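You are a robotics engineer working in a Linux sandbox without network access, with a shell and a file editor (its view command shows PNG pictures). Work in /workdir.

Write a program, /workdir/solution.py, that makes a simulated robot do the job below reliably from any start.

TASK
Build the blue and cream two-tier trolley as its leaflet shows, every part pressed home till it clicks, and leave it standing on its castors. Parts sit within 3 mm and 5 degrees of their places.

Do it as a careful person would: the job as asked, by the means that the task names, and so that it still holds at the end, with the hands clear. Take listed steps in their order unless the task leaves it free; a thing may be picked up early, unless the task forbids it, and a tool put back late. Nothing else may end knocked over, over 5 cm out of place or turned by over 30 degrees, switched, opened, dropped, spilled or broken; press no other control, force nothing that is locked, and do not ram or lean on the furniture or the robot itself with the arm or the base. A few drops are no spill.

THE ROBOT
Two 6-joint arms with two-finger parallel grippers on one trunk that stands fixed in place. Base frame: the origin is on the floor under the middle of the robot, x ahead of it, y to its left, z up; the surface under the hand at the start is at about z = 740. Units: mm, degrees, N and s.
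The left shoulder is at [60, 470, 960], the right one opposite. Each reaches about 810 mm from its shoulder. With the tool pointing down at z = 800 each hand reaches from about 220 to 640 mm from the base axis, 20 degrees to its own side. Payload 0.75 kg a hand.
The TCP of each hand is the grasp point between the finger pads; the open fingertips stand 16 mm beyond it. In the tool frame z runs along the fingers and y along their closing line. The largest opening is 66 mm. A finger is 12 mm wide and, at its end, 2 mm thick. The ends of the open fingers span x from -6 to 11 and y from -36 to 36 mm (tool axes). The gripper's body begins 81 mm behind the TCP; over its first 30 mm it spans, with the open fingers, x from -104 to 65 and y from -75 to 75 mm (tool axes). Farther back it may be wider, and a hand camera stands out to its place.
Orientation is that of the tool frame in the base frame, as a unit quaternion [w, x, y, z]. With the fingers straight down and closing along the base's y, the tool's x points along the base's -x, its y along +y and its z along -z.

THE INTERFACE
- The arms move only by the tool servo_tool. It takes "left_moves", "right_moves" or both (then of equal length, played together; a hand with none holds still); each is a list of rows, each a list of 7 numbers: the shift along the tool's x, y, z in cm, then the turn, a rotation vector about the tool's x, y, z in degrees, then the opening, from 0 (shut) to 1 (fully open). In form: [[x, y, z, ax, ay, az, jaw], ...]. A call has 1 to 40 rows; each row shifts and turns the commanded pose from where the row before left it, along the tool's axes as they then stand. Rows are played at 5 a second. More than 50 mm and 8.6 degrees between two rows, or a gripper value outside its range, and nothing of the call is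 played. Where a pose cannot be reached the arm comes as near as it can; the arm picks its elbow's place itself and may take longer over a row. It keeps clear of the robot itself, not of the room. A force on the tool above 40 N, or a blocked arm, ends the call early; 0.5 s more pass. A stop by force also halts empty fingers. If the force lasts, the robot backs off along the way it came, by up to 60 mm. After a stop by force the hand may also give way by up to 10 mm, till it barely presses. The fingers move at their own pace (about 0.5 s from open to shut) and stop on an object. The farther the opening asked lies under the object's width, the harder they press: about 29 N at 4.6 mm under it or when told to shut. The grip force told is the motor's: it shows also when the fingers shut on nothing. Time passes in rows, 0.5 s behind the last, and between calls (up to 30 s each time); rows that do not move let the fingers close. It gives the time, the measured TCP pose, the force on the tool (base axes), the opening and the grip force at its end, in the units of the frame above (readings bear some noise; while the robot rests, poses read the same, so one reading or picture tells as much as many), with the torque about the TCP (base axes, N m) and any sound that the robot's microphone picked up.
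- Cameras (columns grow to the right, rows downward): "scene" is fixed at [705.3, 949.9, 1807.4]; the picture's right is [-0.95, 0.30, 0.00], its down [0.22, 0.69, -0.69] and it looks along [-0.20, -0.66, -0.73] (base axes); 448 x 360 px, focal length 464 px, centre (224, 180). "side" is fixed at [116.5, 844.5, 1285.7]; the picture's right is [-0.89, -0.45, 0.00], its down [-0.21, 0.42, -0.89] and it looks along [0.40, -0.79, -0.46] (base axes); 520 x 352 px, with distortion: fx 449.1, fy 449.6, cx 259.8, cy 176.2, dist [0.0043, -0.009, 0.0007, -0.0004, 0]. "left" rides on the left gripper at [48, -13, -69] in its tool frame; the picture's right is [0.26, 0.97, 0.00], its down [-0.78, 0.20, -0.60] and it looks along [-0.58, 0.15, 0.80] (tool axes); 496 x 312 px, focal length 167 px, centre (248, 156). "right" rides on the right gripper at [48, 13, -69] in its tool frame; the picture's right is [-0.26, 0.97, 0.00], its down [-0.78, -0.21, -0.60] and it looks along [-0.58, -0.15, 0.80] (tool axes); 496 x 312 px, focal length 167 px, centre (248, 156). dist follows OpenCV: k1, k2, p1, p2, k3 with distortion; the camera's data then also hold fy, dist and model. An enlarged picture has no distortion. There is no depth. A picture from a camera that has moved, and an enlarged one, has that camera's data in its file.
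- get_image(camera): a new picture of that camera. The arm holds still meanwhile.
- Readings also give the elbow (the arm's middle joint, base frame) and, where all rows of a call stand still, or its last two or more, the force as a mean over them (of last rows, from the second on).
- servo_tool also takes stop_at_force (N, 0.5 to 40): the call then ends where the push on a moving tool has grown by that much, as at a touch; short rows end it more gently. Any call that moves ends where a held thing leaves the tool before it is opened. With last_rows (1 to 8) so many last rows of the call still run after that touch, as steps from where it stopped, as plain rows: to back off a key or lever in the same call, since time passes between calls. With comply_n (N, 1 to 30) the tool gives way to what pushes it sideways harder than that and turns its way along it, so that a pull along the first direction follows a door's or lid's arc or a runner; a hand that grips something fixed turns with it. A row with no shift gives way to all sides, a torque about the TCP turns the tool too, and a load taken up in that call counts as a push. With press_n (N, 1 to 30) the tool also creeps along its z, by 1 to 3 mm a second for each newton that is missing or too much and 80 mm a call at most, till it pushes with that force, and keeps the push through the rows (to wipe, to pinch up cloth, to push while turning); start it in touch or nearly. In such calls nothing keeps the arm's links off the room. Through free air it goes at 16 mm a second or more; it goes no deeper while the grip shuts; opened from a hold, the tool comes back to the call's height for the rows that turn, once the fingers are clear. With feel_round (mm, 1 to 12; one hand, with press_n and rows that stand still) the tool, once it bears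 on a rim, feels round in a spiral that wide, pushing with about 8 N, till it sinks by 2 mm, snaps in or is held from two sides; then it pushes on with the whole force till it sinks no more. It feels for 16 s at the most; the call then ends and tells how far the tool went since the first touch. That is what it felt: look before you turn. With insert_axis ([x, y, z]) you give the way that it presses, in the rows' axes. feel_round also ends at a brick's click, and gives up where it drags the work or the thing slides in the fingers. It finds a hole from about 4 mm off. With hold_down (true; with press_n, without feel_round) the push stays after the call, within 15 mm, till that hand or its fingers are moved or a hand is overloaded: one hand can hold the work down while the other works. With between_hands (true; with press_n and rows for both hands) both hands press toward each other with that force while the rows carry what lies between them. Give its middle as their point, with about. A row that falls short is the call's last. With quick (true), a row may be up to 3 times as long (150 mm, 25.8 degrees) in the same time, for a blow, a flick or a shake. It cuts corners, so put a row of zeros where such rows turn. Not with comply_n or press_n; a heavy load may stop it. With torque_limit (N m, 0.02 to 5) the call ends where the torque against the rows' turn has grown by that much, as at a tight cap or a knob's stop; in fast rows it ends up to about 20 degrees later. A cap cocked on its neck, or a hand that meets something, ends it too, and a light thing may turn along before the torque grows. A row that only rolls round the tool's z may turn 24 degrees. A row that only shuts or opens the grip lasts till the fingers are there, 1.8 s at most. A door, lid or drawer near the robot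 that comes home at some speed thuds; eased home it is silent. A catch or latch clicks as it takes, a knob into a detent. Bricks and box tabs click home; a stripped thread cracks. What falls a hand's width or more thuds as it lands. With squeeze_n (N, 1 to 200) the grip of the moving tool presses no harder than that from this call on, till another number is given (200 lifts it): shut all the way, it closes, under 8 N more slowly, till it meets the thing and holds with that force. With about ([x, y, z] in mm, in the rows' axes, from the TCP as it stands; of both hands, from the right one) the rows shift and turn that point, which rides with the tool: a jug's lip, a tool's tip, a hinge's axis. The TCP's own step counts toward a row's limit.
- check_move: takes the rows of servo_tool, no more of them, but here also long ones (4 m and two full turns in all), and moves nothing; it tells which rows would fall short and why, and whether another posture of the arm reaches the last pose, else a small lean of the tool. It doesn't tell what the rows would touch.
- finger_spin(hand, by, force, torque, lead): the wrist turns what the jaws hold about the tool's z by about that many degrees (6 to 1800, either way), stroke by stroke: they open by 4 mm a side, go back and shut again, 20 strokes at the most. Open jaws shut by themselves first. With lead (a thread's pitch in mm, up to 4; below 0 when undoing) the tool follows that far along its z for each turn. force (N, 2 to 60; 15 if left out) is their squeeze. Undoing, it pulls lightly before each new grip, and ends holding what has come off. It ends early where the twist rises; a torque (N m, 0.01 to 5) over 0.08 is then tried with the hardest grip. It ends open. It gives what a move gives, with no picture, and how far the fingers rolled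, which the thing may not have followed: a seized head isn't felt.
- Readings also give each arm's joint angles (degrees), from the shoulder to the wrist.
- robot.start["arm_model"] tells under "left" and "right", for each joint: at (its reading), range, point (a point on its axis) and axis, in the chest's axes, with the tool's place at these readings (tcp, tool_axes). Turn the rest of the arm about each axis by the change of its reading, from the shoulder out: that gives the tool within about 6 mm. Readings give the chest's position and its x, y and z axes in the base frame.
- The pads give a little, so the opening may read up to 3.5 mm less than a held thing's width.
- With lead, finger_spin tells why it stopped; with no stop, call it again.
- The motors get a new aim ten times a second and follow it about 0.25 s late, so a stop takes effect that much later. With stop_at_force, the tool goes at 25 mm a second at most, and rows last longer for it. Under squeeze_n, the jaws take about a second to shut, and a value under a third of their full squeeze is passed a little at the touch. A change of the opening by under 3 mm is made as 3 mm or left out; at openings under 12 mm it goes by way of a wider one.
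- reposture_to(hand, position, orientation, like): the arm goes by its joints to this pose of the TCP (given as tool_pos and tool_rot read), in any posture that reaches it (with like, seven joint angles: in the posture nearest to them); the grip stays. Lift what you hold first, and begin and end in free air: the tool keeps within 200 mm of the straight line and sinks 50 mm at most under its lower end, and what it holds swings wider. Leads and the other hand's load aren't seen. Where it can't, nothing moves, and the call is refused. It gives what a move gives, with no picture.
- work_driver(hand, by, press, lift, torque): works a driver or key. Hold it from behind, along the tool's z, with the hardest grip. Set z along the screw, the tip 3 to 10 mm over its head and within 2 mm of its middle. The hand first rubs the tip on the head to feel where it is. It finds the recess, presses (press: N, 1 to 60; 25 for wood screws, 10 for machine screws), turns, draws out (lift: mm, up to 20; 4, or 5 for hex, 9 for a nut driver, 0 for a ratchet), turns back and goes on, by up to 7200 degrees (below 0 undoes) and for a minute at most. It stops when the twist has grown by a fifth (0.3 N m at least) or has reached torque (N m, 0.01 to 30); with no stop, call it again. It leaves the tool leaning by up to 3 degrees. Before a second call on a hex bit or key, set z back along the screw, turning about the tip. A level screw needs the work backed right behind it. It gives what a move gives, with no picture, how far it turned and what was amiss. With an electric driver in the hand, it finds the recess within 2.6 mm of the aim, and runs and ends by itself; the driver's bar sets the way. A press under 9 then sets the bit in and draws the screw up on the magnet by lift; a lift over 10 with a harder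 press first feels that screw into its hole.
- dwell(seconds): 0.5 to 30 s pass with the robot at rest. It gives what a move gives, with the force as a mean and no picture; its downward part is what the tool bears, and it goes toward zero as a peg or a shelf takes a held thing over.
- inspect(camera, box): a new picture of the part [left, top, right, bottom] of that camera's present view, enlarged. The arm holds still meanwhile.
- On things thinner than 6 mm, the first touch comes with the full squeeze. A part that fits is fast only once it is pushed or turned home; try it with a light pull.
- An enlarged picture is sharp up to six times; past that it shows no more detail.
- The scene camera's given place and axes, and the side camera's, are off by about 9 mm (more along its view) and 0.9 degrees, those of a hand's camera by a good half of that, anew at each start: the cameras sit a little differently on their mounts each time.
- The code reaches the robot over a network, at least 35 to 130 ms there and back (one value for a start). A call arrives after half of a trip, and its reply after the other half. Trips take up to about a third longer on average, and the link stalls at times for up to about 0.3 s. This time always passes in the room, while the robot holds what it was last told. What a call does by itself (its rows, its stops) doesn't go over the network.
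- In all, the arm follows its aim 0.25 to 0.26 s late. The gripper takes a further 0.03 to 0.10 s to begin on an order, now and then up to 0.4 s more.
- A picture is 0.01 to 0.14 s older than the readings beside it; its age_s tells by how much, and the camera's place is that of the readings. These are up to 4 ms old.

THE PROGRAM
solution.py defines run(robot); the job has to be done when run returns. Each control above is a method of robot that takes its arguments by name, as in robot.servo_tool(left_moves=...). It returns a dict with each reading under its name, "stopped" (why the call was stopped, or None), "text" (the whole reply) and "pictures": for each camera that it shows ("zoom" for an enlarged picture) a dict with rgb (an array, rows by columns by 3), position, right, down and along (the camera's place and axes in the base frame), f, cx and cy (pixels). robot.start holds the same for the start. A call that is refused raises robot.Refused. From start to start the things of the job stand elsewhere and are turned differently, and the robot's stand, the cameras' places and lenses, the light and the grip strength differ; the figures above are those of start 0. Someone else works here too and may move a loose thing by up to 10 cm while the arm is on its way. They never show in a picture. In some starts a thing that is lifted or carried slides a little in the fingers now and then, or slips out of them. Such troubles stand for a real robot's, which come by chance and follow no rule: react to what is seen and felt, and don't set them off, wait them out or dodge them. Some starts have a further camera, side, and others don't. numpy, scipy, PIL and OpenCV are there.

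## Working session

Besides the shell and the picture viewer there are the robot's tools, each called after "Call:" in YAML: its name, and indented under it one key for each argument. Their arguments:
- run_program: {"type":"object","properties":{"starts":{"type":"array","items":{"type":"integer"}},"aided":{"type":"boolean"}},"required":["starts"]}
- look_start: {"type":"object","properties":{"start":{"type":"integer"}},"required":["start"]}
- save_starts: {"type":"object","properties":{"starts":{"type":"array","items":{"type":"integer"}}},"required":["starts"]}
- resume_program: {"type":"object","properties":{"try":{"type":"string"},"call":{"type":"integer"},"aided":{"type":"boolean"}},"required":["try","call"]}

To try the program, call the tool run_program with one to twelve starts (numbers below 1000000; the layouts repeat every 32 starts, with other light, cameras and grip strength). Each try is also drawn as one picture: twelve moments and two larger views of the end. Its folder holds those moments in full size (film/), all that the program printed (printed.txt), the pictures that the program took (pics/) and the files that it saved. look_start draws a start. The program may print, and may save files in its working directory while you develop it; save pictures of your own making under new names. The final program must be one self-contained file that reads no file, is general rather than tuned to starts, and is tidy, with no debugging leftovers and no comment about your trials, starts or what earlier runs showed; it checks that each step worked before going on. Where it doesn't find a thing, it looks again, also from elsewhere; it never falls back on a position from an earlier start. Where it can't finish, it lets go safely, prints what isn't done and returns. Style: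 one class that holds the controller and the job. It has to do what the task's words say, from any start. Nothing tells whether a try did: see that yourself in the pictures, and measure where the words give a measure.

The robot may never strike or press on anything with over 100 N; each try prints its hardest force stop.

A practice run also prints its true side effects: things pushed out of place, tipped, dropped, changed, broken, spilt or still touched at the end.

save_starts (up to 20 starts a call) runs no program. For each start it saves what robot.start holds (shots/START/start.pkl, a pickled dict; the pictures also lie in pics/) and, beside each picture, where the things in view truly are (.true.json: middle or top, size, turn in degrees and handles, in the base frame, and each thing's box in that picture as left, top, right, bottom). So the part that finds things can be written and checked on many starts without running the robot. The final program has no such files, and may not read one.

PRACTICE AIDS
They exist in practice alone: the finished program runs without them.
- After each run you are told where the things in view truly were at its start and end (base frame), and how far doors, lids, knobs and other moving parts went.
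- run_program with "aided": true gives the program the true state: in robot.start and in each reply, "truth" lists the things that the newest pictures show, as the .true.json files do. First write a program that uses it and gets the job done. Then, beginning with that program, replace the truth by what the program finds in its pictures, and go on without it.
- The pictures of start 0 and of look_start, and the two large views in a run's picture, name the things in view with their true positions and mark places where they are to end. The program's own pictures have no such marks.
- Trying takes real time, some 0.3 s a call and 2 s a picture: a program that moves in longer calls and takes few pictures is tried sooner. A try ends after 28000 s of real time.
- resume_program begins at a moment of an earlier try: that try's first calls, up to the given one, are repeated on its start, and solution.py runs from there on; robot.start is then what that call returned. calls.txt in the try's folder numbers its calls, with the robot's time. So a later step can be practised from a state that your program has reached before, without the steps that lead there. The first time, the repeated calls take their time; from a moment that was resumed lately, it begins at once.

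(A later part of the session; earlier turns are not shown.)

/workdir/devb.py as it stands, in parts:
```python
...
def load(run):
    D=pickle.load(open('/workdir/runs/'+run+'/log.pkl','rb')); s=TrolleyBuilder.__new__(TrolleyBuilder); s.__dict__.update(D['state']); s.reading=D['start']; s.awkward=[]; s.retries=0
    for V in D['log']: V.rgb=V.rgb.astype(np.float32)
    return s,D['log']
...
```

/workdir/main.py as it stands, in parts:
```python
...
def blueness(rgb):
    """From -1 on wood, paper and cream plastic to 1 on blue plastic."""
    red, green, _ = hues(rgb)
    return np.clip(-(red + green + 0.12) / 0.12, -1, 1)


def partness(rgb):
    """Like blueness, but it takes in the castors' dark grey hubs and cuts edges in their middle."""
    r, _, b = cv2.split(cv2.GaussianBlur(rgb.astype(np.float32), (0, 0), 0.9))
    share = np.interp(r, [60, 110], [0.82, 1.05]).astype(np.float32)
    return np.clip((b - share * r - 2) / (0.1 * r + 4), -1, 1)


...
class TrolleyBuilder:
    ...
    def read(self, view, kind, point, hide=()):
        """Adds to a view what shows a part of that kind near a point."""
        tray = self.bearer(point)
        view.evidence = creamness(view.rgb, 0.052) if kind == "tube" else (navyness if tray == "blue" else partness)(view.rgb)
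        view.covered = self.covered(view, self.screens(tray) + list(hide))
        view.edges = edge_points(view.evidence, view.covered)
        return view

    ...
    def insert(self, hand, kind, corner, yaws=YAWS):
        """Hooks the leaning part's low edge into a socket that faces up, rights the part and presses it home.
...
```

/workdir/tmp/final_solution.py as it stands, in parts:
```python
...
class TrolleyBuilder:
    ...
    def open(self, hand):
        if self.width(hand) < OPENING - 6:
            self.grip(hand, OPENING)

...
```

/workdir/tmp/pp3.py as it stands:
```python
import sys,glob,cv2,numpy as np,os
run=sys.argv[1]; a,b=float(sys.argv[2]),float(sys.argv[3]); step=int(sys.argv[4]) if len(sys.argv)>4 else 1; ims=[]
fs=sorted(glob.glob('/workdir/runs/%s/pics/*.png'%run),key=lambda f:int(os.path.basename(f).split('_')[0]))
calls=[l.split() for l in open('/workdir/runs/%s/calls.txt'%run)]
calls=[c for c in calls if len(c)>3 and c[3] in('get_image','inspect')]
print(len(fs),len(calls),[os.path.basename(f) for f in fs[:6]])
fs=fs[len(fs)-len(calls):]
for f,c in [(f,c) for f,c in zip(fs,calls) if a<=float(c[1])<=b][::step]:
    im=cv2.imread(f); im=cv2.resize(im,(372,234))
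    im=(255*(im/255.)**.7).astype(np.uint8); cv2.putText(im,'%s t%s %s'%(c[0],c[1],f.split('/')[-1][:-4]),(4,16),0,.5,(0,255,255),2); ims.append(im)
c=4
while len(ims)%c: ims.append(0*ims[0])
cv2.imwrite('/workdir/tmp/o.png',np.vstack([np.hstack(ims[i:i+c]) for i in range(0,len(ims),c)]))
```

View /workdir/tmp/o.png

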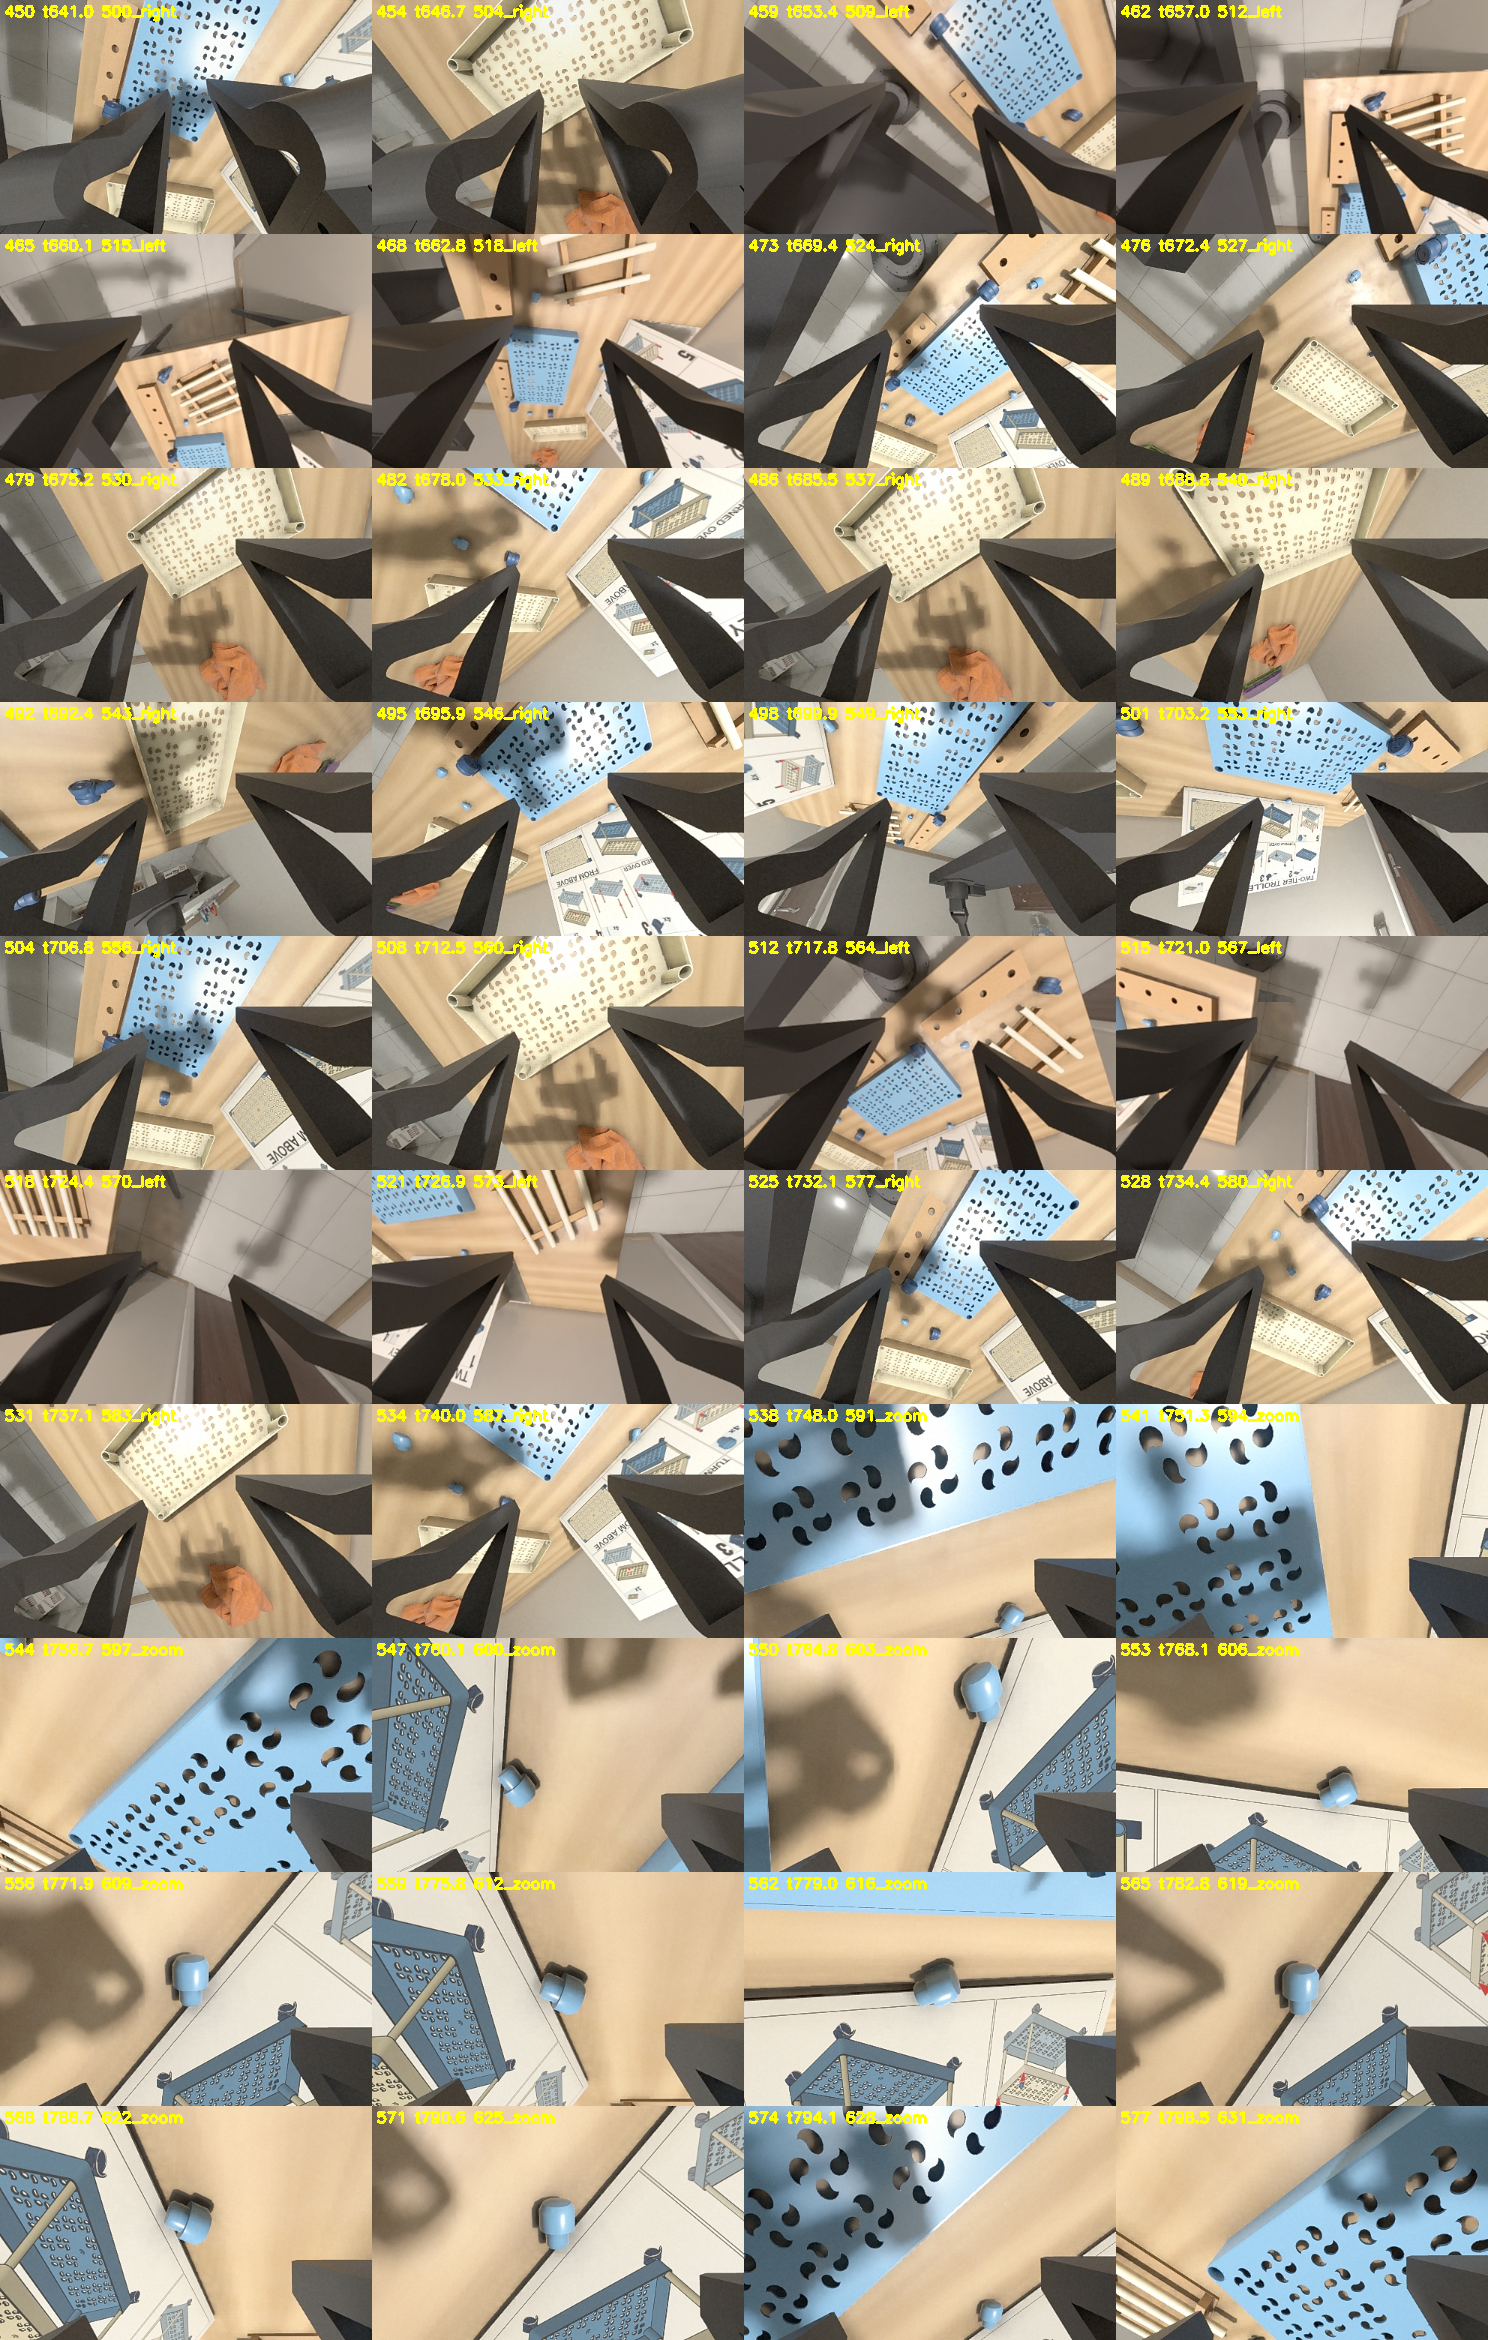

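```bash
cd /workdir && cat > tmp/ev.py <<'E'
import sys,cv2,numpy as np
sys.path.insert(0,'/workdir')
import main as m
rows=[]
base='/workdir/runs/077_start211/pics/'
im=cv2.imread(base+'597_zoom.png')[...,::-1].astype(np.float32)
col=np.median(im[200:300,300:480].reshape(-1,3),0); print(col)
gain=m.TRAY_BLUE*col[1]/col; print(gain)
for n in ('600','603','606','609','612','616'):
    rgb=cv2.imread(base+n+'_zoom.png')[...,::-1].astype(np.float32)*gain.astype(np.float32)
    g=lambda e:np.repeat(((e+1)*127.5)[...,None],3,2)
    rows.append(np.hstack([np.clip(rgb,0,255),g(m.partness(rgb)),g(m.blueness(rgb))]))
cv2.imwrite('/workdir/tmp/o.png',np.vstack(rows)[...,::-1].astype(np.uint8))
E
./py tmp/ev.py
```

```text
[70.  71.  85.5]
[0.71       1.         1.01309942]
```

View /workdir/tmp/o.png

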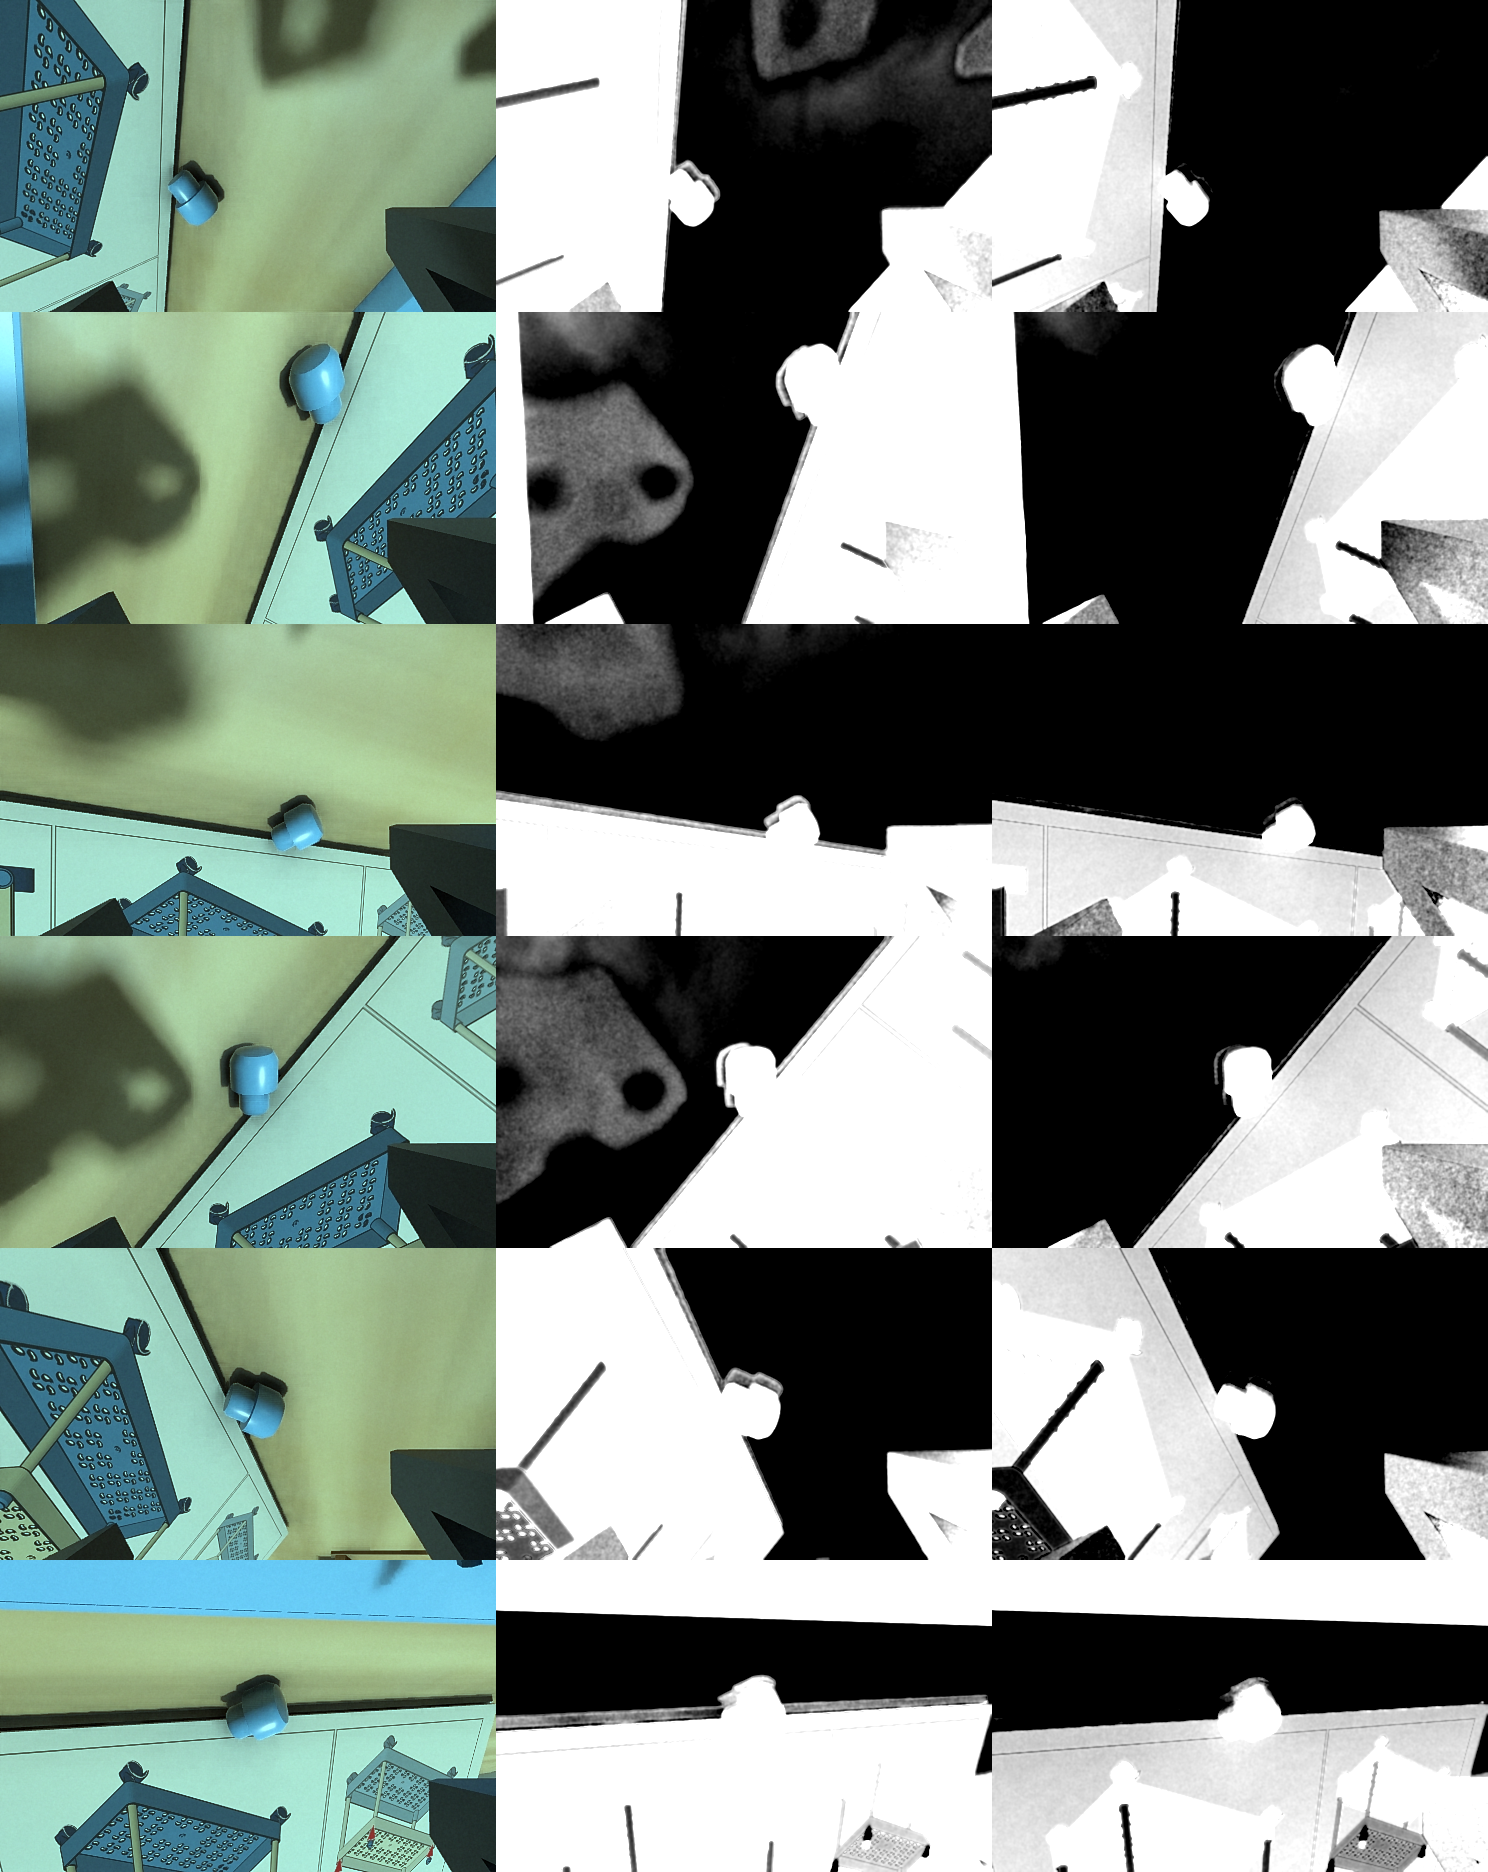

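```bash
cd /workdir && python3 - <<'E'
import re
s=open('tmp/ev.py').read()
s=s.replace("im=cv2.imread(base+'597_zoom.png')[...,::-1].astype(np.float32)\ncol=np.median(im[200:300,300:480].reshape(-1,3),0)","im=cv2.imread(base+'008_left.png')[...,::-1].astype(np.float32)\nimport glob\nP=[]\nfor f in sorted(glob.glob(base+'0[3-9]*_right.png'))[:10]:\n    im=cv2.imread(f)[...,::-1].astype(np.float32); P.append(im[(im[...,2]>1.4*im[...,0])&(im[...,1]>90)])\ncol=np.median(np.vstack(P),0)")
open('tmp/ev.py','w').write(s)
E
./py tmp/ev.py
```

```text
[143. 197. 232.]
[0.96433566 1.         1.03594828]
```

View /workdir/tmp/o.png

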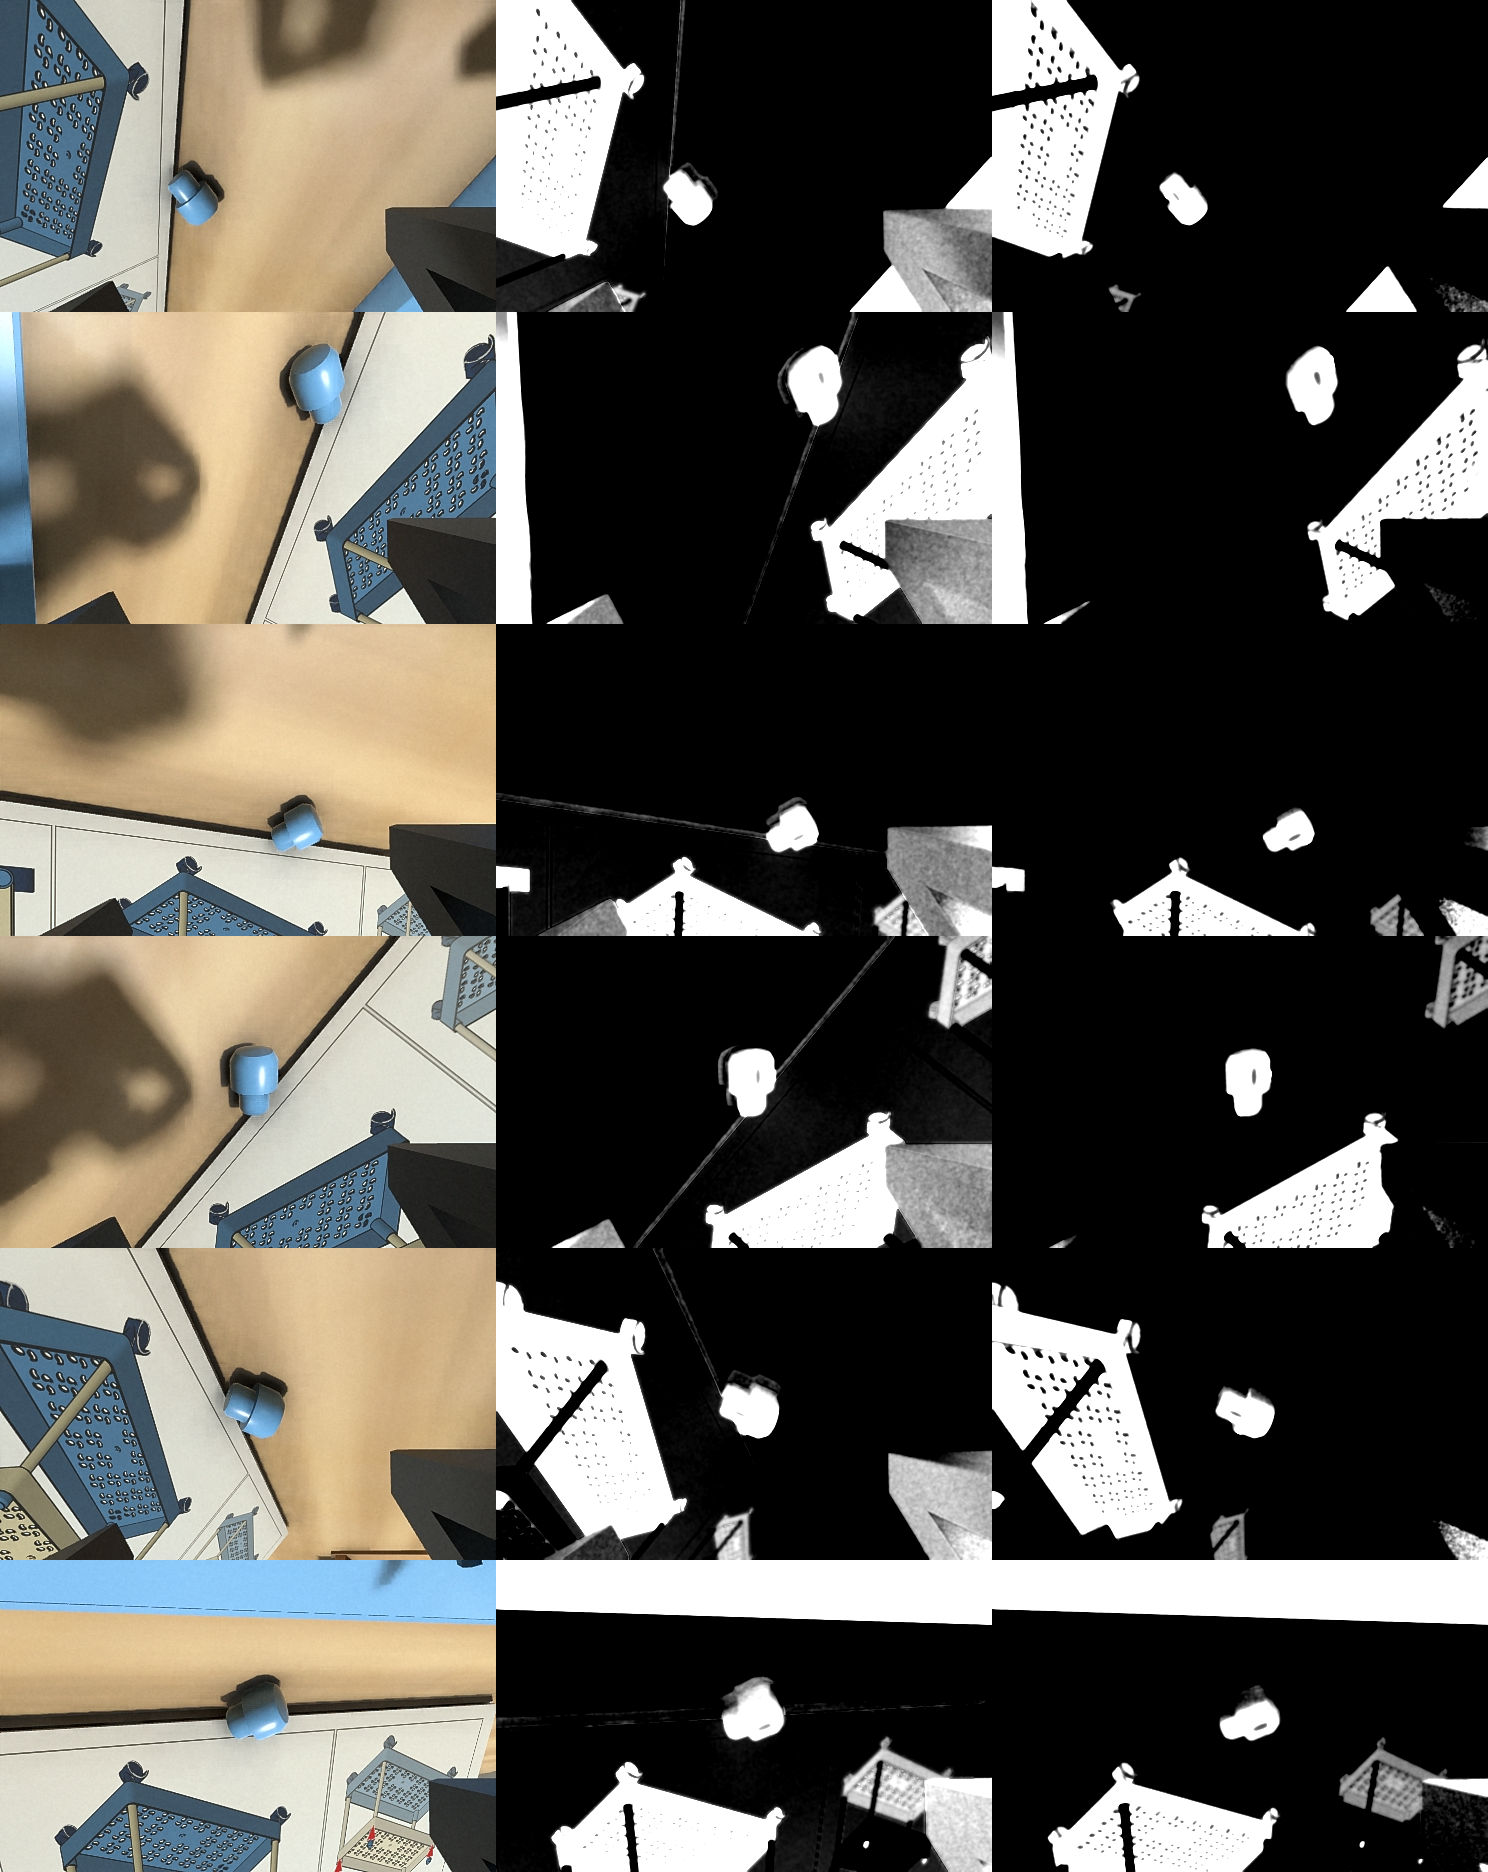

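```bash
cd /workdir && ls runs/077_start211 | head -20; sed -n 1,5p runs/077_start211/calls.txt | cut -c1-400; sed -n 536,600p runs/077_start211/calls.txt | cut -c1-220; cat runs/077_start211/pics/609_zoom.json; ls runs/077_start211/pics | sed -n 1,20p
```

```text
calls.txt
film
film.png
pics
printed.txt
solution.py
1 1.2 s reposture_to
2 2.3 s dwell
3 2.4 s get_image
4 4.1 s reposture_to
5 6.2 s reposture_to
536 746.8 s reposture_to
537 747.9 s dwell
538 748.0 s inspect
539 750.1 s reposture_to
540 751.2 s dwell
541 751.3 s inspect
542 755.5 s reposture_to
543 756.6 s dwell
544 756.7 s inspect
545 758.9 s reposture_to
546 760.0 s dwell
547 760.1 s inspect
548 763.6 s reposture_to
549 764.7 s dwell
550 764.8 s inspect
551 766.9 s reposture_to
552 768.0 s dwell
553 768.1 s inspect
554 770.7 s reposture_to
555 771.8 s dwell
556 771.9 s inspect
557 774.6 s reposture_to
558 775.7 s dwell
559 775.8 s inspect
560 777.8 s reposture_to
561 778.9 s dwell
562 779.0 s inspect
563 781.6 s reposture_to
564 782.7 s dwell
565 782.8 s inspect
566 785.5 s reposture_to
567 786.6 s dwell
568 786.7 s inspect
569 789.5 s reposture_to
570 790.5 s dwell
571 790.6 s inspect
572 792.9 s reposture_to
573 794.0 s dwell
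574 794.1 s inspect
575 797.4 s reposture_to
576 798.5 s dwell
577 798.5 s inspect
578 800.8 s reposture_to
579 801.9 s dwell
580 802.0 s inspect
581 805.1 s reposture_to
582 806.2 s dwell
583 806.3 s get_image
584 808.7 s reposture_to
585 811.0 s reposture_to
586 812.0 s dwell
587 812.1 s inspect
588 813.8 s reposture_to
589 814.9 s dwell
590 815.0 s inspect
591 818.0 s reposture_to
592 820.0 s reposture_to
593 821.0 s dwell
594 821.1 s inspect
595 822.7 s reposture_to
596 823.8 s dwell
597 823.9 s inspect
598 826.3 s reposture_to
599 827.5 s servo_tool
600 829.9 s reposture_to
{"position": [585.1, -85.2, 878.4], "right": [0.5107, 0.725, 0.462], "down": [0.3287, -0.6613, 0.6744], "along": [0.7945, -0.1925, -0.576], "f": 367.9, "cx": 242.5, "cy": 343.9, "age_s": 0.019}000_left.json
000_left.png
000_right.json
000_right.png
000_scene.json
000_scene.png
000_side.json
000_side.png
003_left.json
003_left.png
008_left.json
008_left.png
011_left.json
011_left.png
015_left.json
015_left.png
018_left.json
018_left.png
022_left.json
022_left.png
```

```bash
cd /workdir && python3 tmp/pp3.py 077_start211 786 900 1; cat devb.py | head -150
```

```text
745 741 ['000_scene.png', '000_left.png', '000_right.png', '000_side.png', '003_left.png', '008_left.png']
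import sys,pickle,time,traceback,os
from main import *
np.set_printoptions(precision=2,suppress=True,linewidth=190)
class Spy:
    def __init__(s,robot): s._r=robot; s.start=robot.start; s.Refused=robot.Refused; s.calls=[]; s.truth=None; s.n=0
    def __getattr__(s,n):
        def f(**k):
            s.n+=1
            try: r=getattr(s._r,n)(**k)
            except s.Refused as e: s.n-=1; s.owner.note('REFUSED',n,e,np.array(k.get('like',0))); raise
            if r.get('pictures'): s.truth=r.get('truth')
            if r.get('stopped'): s.owner.note('STOPPED',n,r['stopped'])
            ex=[l for l in r['text'].split('\n') if n not in('get_image','inspect') and not l.startswith(('left','right','chest','t:','truth','stops so far'))]
            if ex: s.owner.note('TEXT',ex)
            return r
        return f
class Dev(TrolleyBuilder):
    def __init__(s,robot):
        spy=Spy(robot); spy.owner=s; s.views=[]; s.plays=[]; s.tag=''; s.out=open('notes.txt','w'); s.t0=time.time()
        if robot.start['t']>0: spy.start=pickle.load(open('/workdir/shots/0/start.pkl','rb'))
        super().__init__(spy); s.reading=spy.start=robot.start
    def note(s,*a):
        if a[0]=='TROUBLE' and not isinstance(a[1],RuntimeError): a=(*a,traceback.format_exc())
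        print('[%d t%.0f v%d]'%(s.robot.n,s.reading['t'],len(s.views)),*[round(float(x),2) if isinstance(x,(float,np.floating)) else x for x in a],file=s.out,flush=True)
    def picture(s,*a,**k):
        V=super().picture(*a,**k); V.truth=s.robot.truth; V.tag=next(n for n in[f.name for f in traceback.extract_stack()[-2::-1]] if n not in('look','look_round','<genexpr>')); V.n=s.robot.n; V.solids=dict(s.solids); s.views.append(V)
        if len(s.views)>75: W=s.views[-75]; W.rgb=np.clip(W.rgb+.5,0,255).astype(np.uint8); [vars(W).pop(k,0) for k in('evidence','covered','edges')]
        return V
    def play(s,commands,**k):
        pre={h:(s.joints(h),s.arms[h].command) for h in commands}; r=super().play(commands,**k)
        for h in commands: s.plays.append((s.robot.n,sys._getframe(2).f_code.co_name+'/'+sys._getframe(3).f_code.co_name,h,*pre[h],np.array(commands[h]),s.joints(h),s.arms[h].sense.copy()))
        return r
    def state(s): return {k:v for k,v in s.__dict__.items() if k not in('robot','reading','views','out','t0','tag','plays')}
    def save(s):
        pickle.dump(dict(log=[Record(**{**{k:v for k,v in vars(V).items() if k not in('evidence','covered','edges')},'rgb':np.clip(V.rgb+.5,0,255).astype(np.uint8)}) for V in s.views],plays=s.plays,state=s.state(),start=s.robot.start),open('log.pkl','wb'))
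        s.note('real %.0f s cpu %.0f s'%(time.time()-s.t0,time.process_time()))
    def mark(s,name): s.note('MARK',name,s.snaps)
def go(robot,job,cls=Dev):
    s=cls(robot)
    try: job(s)
    except Exception: s.note(traceback.format_exc()); print(traceback.format_exc()[-600:])
    finally: s.save()
def castor_truth(L,near):
    c=min((t for t in L if t['name']=='blue castor'),key=lambda t:norm(np.array(t['centre'])-near)); p=np.array(c['centre'])
    sw=min((t for t in L if 'swivel' in t['name']),key=lambda t:norm(np.array(t['pivot'])-p)); wh=[t for t in L if t['name']==sw['name'].replace('swivel','wheel')][0]
    z=unit(sw['axis']); d=np.array(wh['pivot'])-p; z=z*np.sign(z@d); x=unit(np.cross(wh['axis'],z)); x=x*np.sign(x@d)
    R=np.c_[x,np.cross(z,x),z]; return frame(R,(p-9*z+wh['pivot']-R@[8.5,0,36.3])/2)
def load(run):
    D=pickle.load(open('/workdir/runs/'+run+'/log.pkl','rb')); s=TrolleyBuilder.__new__(TrolleyBuilder); s.__dict__.update(D['state']); s.reading=D['start']; s.awkward=[]; s.retries=0
    for V in D['log']: V.rgb=V.rgb.astype(np.float32)
    return s,D['log']
def overlay(V,T,kind,edges=True):
    im=np.clip(255*(np.clip(V.rgb,0,255)/255)**.6,0,255).astype(np.uint8).copy()
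    if edges and hasattr(V,'edges'):
        for u,v in V.edges: cv2.circle(im,(int(u),int(v)),1,(0,255,0),-1)
    for T in (T if isinstance(T,list) else [T]):
        for piece in SHAPES[kind]:
            hull=cv2.convexHull(np.round((np.clip(project(V,place(T,piece)),-4000,4000)-.5)*8).astype(np.int32)); cv2.polylines(im,[hull],True,(255,0,0),1,cv2.LINE_AA,shift=3)
    return im
def resume(s,run,n):
    import glob
    keep=dict(s.solids)
    s.__dict__.update(pickle.load(open(glob.glob('/workdir/runs/%s/state_*_%d.pkl'%(run,n))[0],'rb'))); s.robot.n=n
    for k,v in keep.items(): s.solids.setdefault(k,v)
class Butter(Dev):
    "opens the fingers over the trays, to practise the recovery"
    todo={('castor',1):'blue',('castor',3):'cream',('tube',2):'blue',('cap',3):'cream',('cap',1):'cream'}
    def insert(s,hand,kind,corner,*a):
        s.todo=dict(s.todo); tray=s.todo.pop((kind,corner),None)
        if tray:
            rng=np.random.default_rng(int(s.reading['t']*1000)); s.park(OTHER[hand])
            for _ in range(20):
                p=place(s.trays[tray],rng.uniform(-1,1,3)*[125,65,0]); p[2]=s.ground(tray)+rng.uniform(45,90)
                R=rot(rng.normal(size=3)*15)@about(2,YAWS)
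                way=s.plan(hand,(frame(R,p)@inv(s.arms[hand].inside))[:,None])
                if way and way.cost<60: break
            if way:
                s.carry(hand,way.q[0]); s.note('DROP',kind,tray,p); s.grip(hand,55); s.call('dwell',seconds=1); s.grip(hand,0); raise RuntimeError('dropped for practice')
        return super().insert(hand,kind,corner,*a)
class Skew(Dev):
    "believes a castor to be tilted about its axle, to practise unjam"
    sign=1
    def watch(s,hand):
        r=super().watch(hand); arm=s.arms[hand]
        if arm.hold=='hood':
            s.sign=-s.sign; a=s.sign*(7+len(s.fitted['castor'])); arm.inside=arm.inside@turn(1,a); s.note('SKEW',a)
        return r
    def turn_over(s): raise KeyboardInterrupt
def part(s):
    try: s.build()
    except KeyboardInterrupt: pass
class Hider(Dev):
    "hides a cap under the trolley, and lays a tube close to it, to practise uncover"
    done=()
    def put(s,name,holds,target):
        hand=s.nearer(s.parts[name].point); way=s.best_grasp(name,holds,hand); s.take(name,way)
        keep=s.spots; s.spots=keep[norm(keep-target)<25]
        try: s.lay_down(way.hand,way.hand)
        finally: s.spots=keep
        s.note('HIDDEN',s.relays[-1]); s.forget(list(s.parts)[-1] if False else min(s.parts,key=lambda n:norm(s.parts[n].point-s.relays[-1]))); s.relays.clear()
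    def fit_cap(s,corner):
        if 'cap' not in s.done and len(s.fitted['cap'])==2:
            s.done+=('cap',); rng=np.random.default_rng(int(s.reading['t']*1000))
            s.roll_to(shift([0,-330,0])@s.site)
            target=s.site[:3,3]*[1,1,0]+[rng.uniform(-55,55) if rng.random()<.7 else 115,rng.uniform(-90,130),TABLE]
            s.put(s.find('cap','right'),['cap','lump'],target)
        super().fit_cap(corner)
    def fit_tube(s,corner):
        if 'tube' not in s.done and len(s.fitted['tube'])==3 and int(s.reading['t']*10)%2:
            s.done+=('tube',); raise LookupError('for practice')
        super().fit_tube(corner)
class Thumb(Dev):
    "gives caps no push in the fingers, to practise pressing them from above"
    def push(s,goals,point,forces):
        if forces==PUSHES['cap']: forces=(3,)
        return super().push(goals,point,forces)
```

View /workdir/tmp/o.png

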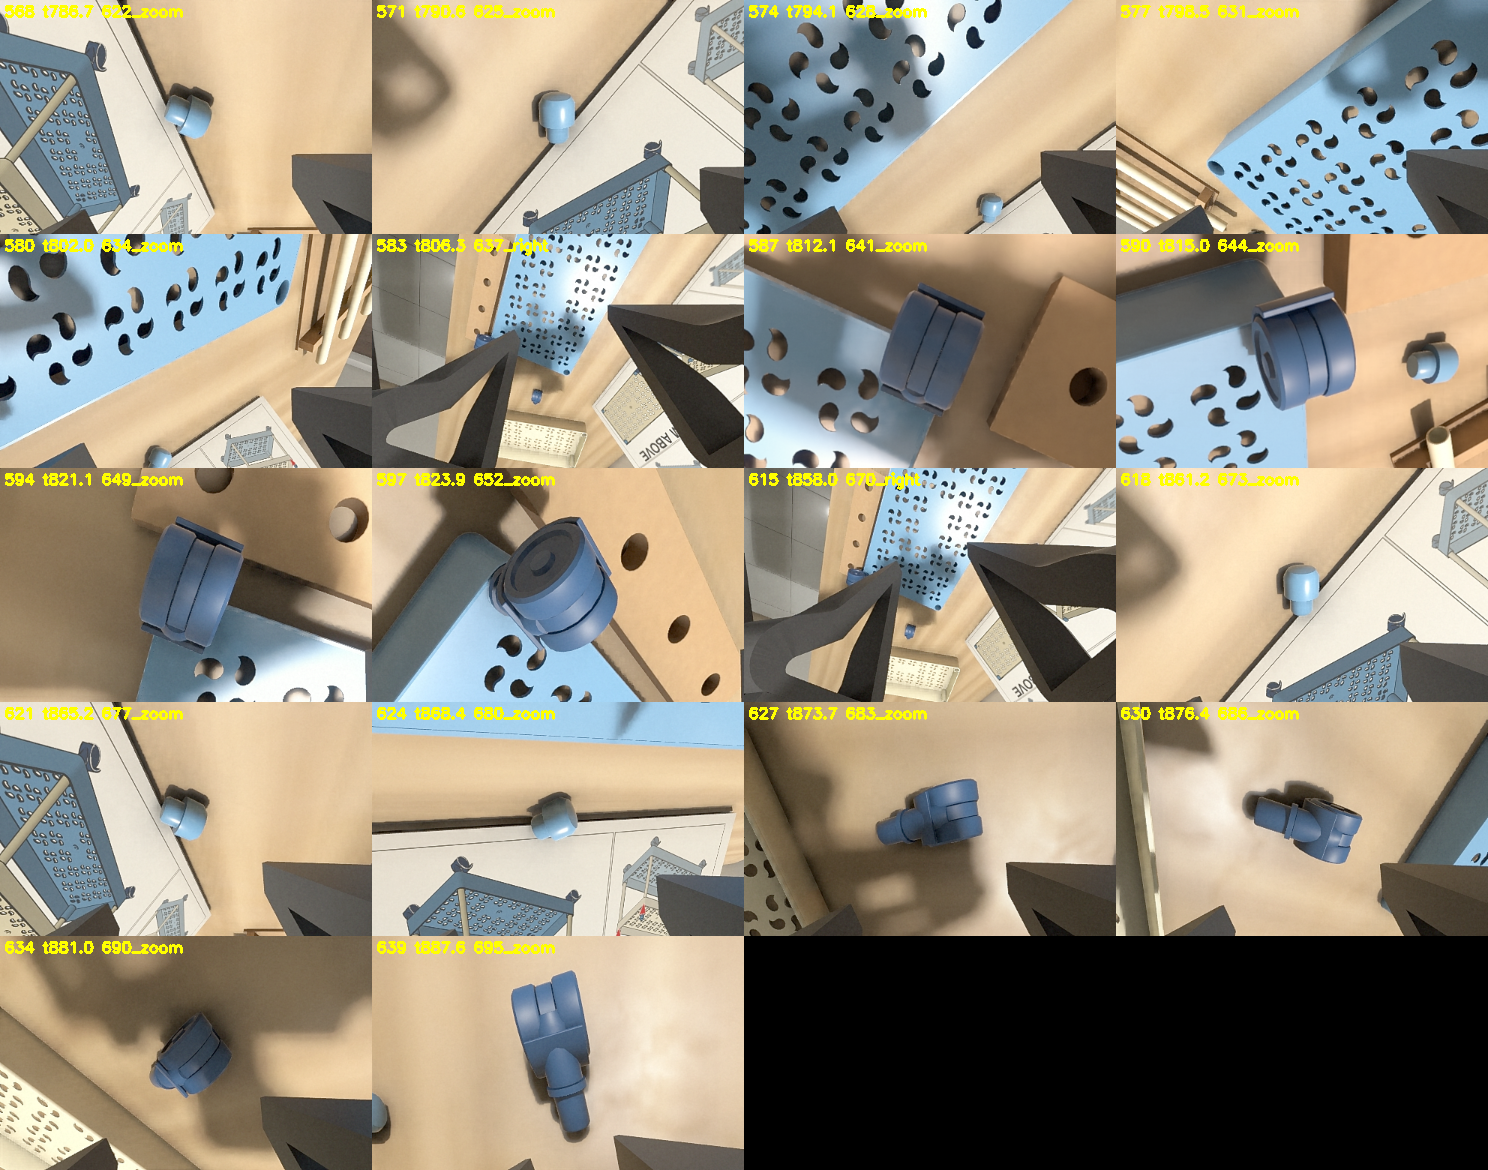

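```bash
cd /workdir && tail -1 runs/077_start211/calls.txt; python3 - <<'E'
import glob,json,os,numpy as np
run='077_start211'
fs=sorted(glob.glob('/workdir/runs/%s/pics/*.json'%run),key=lambda f:int(os.path.basename(f).split('_')[0]))
calls=[l.split() for l in open('/workdir/runs/%s/calls.txt'%run)]
calls=[c for c in calls if len(c)>3 and c[3] in('get_image','inspect')]
fs=fs[len(fs)-len(calls):]
for f,c in zip(fs,calls):
    if 'zoom' in f:
        d=json.load(open(f)); r=np.array(d['along'])+np.array(d['right'])*(248-d['cx'])/d['f']+np.array(d['down'])*(156-d['cy'])/d['f']
        p=np.array(d['position']); p=p+r*(750-p[2])/r[2]
        if p[0]>660 and abs(p[1]+80)<120 and d['position'][2]<960: print(c[0],c[1],os.path.basename(f),p.round())
E
```

```text
3075 4001.5 s reposture_to
327 446.9 370_zoom.json [ 664. -109.  750.]
330 451.6 373_zoom.json [664. -86. 750.]
429 609.6 478_zoom.json [ 661. -110.  750.]
432 614.2 481_zoom.json [661. -86. 750.]
547 760.1 600_zoom.json [ 661. -110.  750.]
550 764.8 603_zoom.json [661. -86. 750.]
556 771.9 609_zoom.json [674. -63. 750.]
559 775.8 612_zoom.json [670. -88. 750.]
565 782.8 619_zoom.json [667. -53. 750.]
568 786.7 622_zoom.json [670. -84. 750.]
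571 790.6 625_zoom.json [674. -59. 750.]
618 861.2 673_zoom.json [672. -58. 750.]
621 865.2 677_zoom.json [668. -84. 750.]
779 1088.1 839_zoom.json [664. -52. 750.]
782 1092.0 842_zoom.json [668. -83. 750.]
785 1096.0 845_zoom.json [671. -57. 750.]
830 1162.4 891_zoom.json [672. -58. 750.]
833 1166.3 894_zoom.json [667. -84. 750.]
836 1169.9 897_zoom.json [667. -46. 750.]
1180 1672.4 1257_zoom.json [692. -36. 750.]
1704 2365.9 1789_zoom.json [680. -63. 750.]
1710 2372.4 1795_zoom.json [670. -48. 750.]
1996 2728.7 2084_zoom.json [ 662. -101.  750.]
1999 2730.7 2087_zoom.json [ 663. -102.  750.]
```

```bash
cd /workdir && python3 tmp/pp3.py 077_start211 2640 2800 1
```

```text
745 741 ['000_scene.png', '000_left.png', '000_right.png', '000_side.png', '003_left.png', '008_left.png']
```

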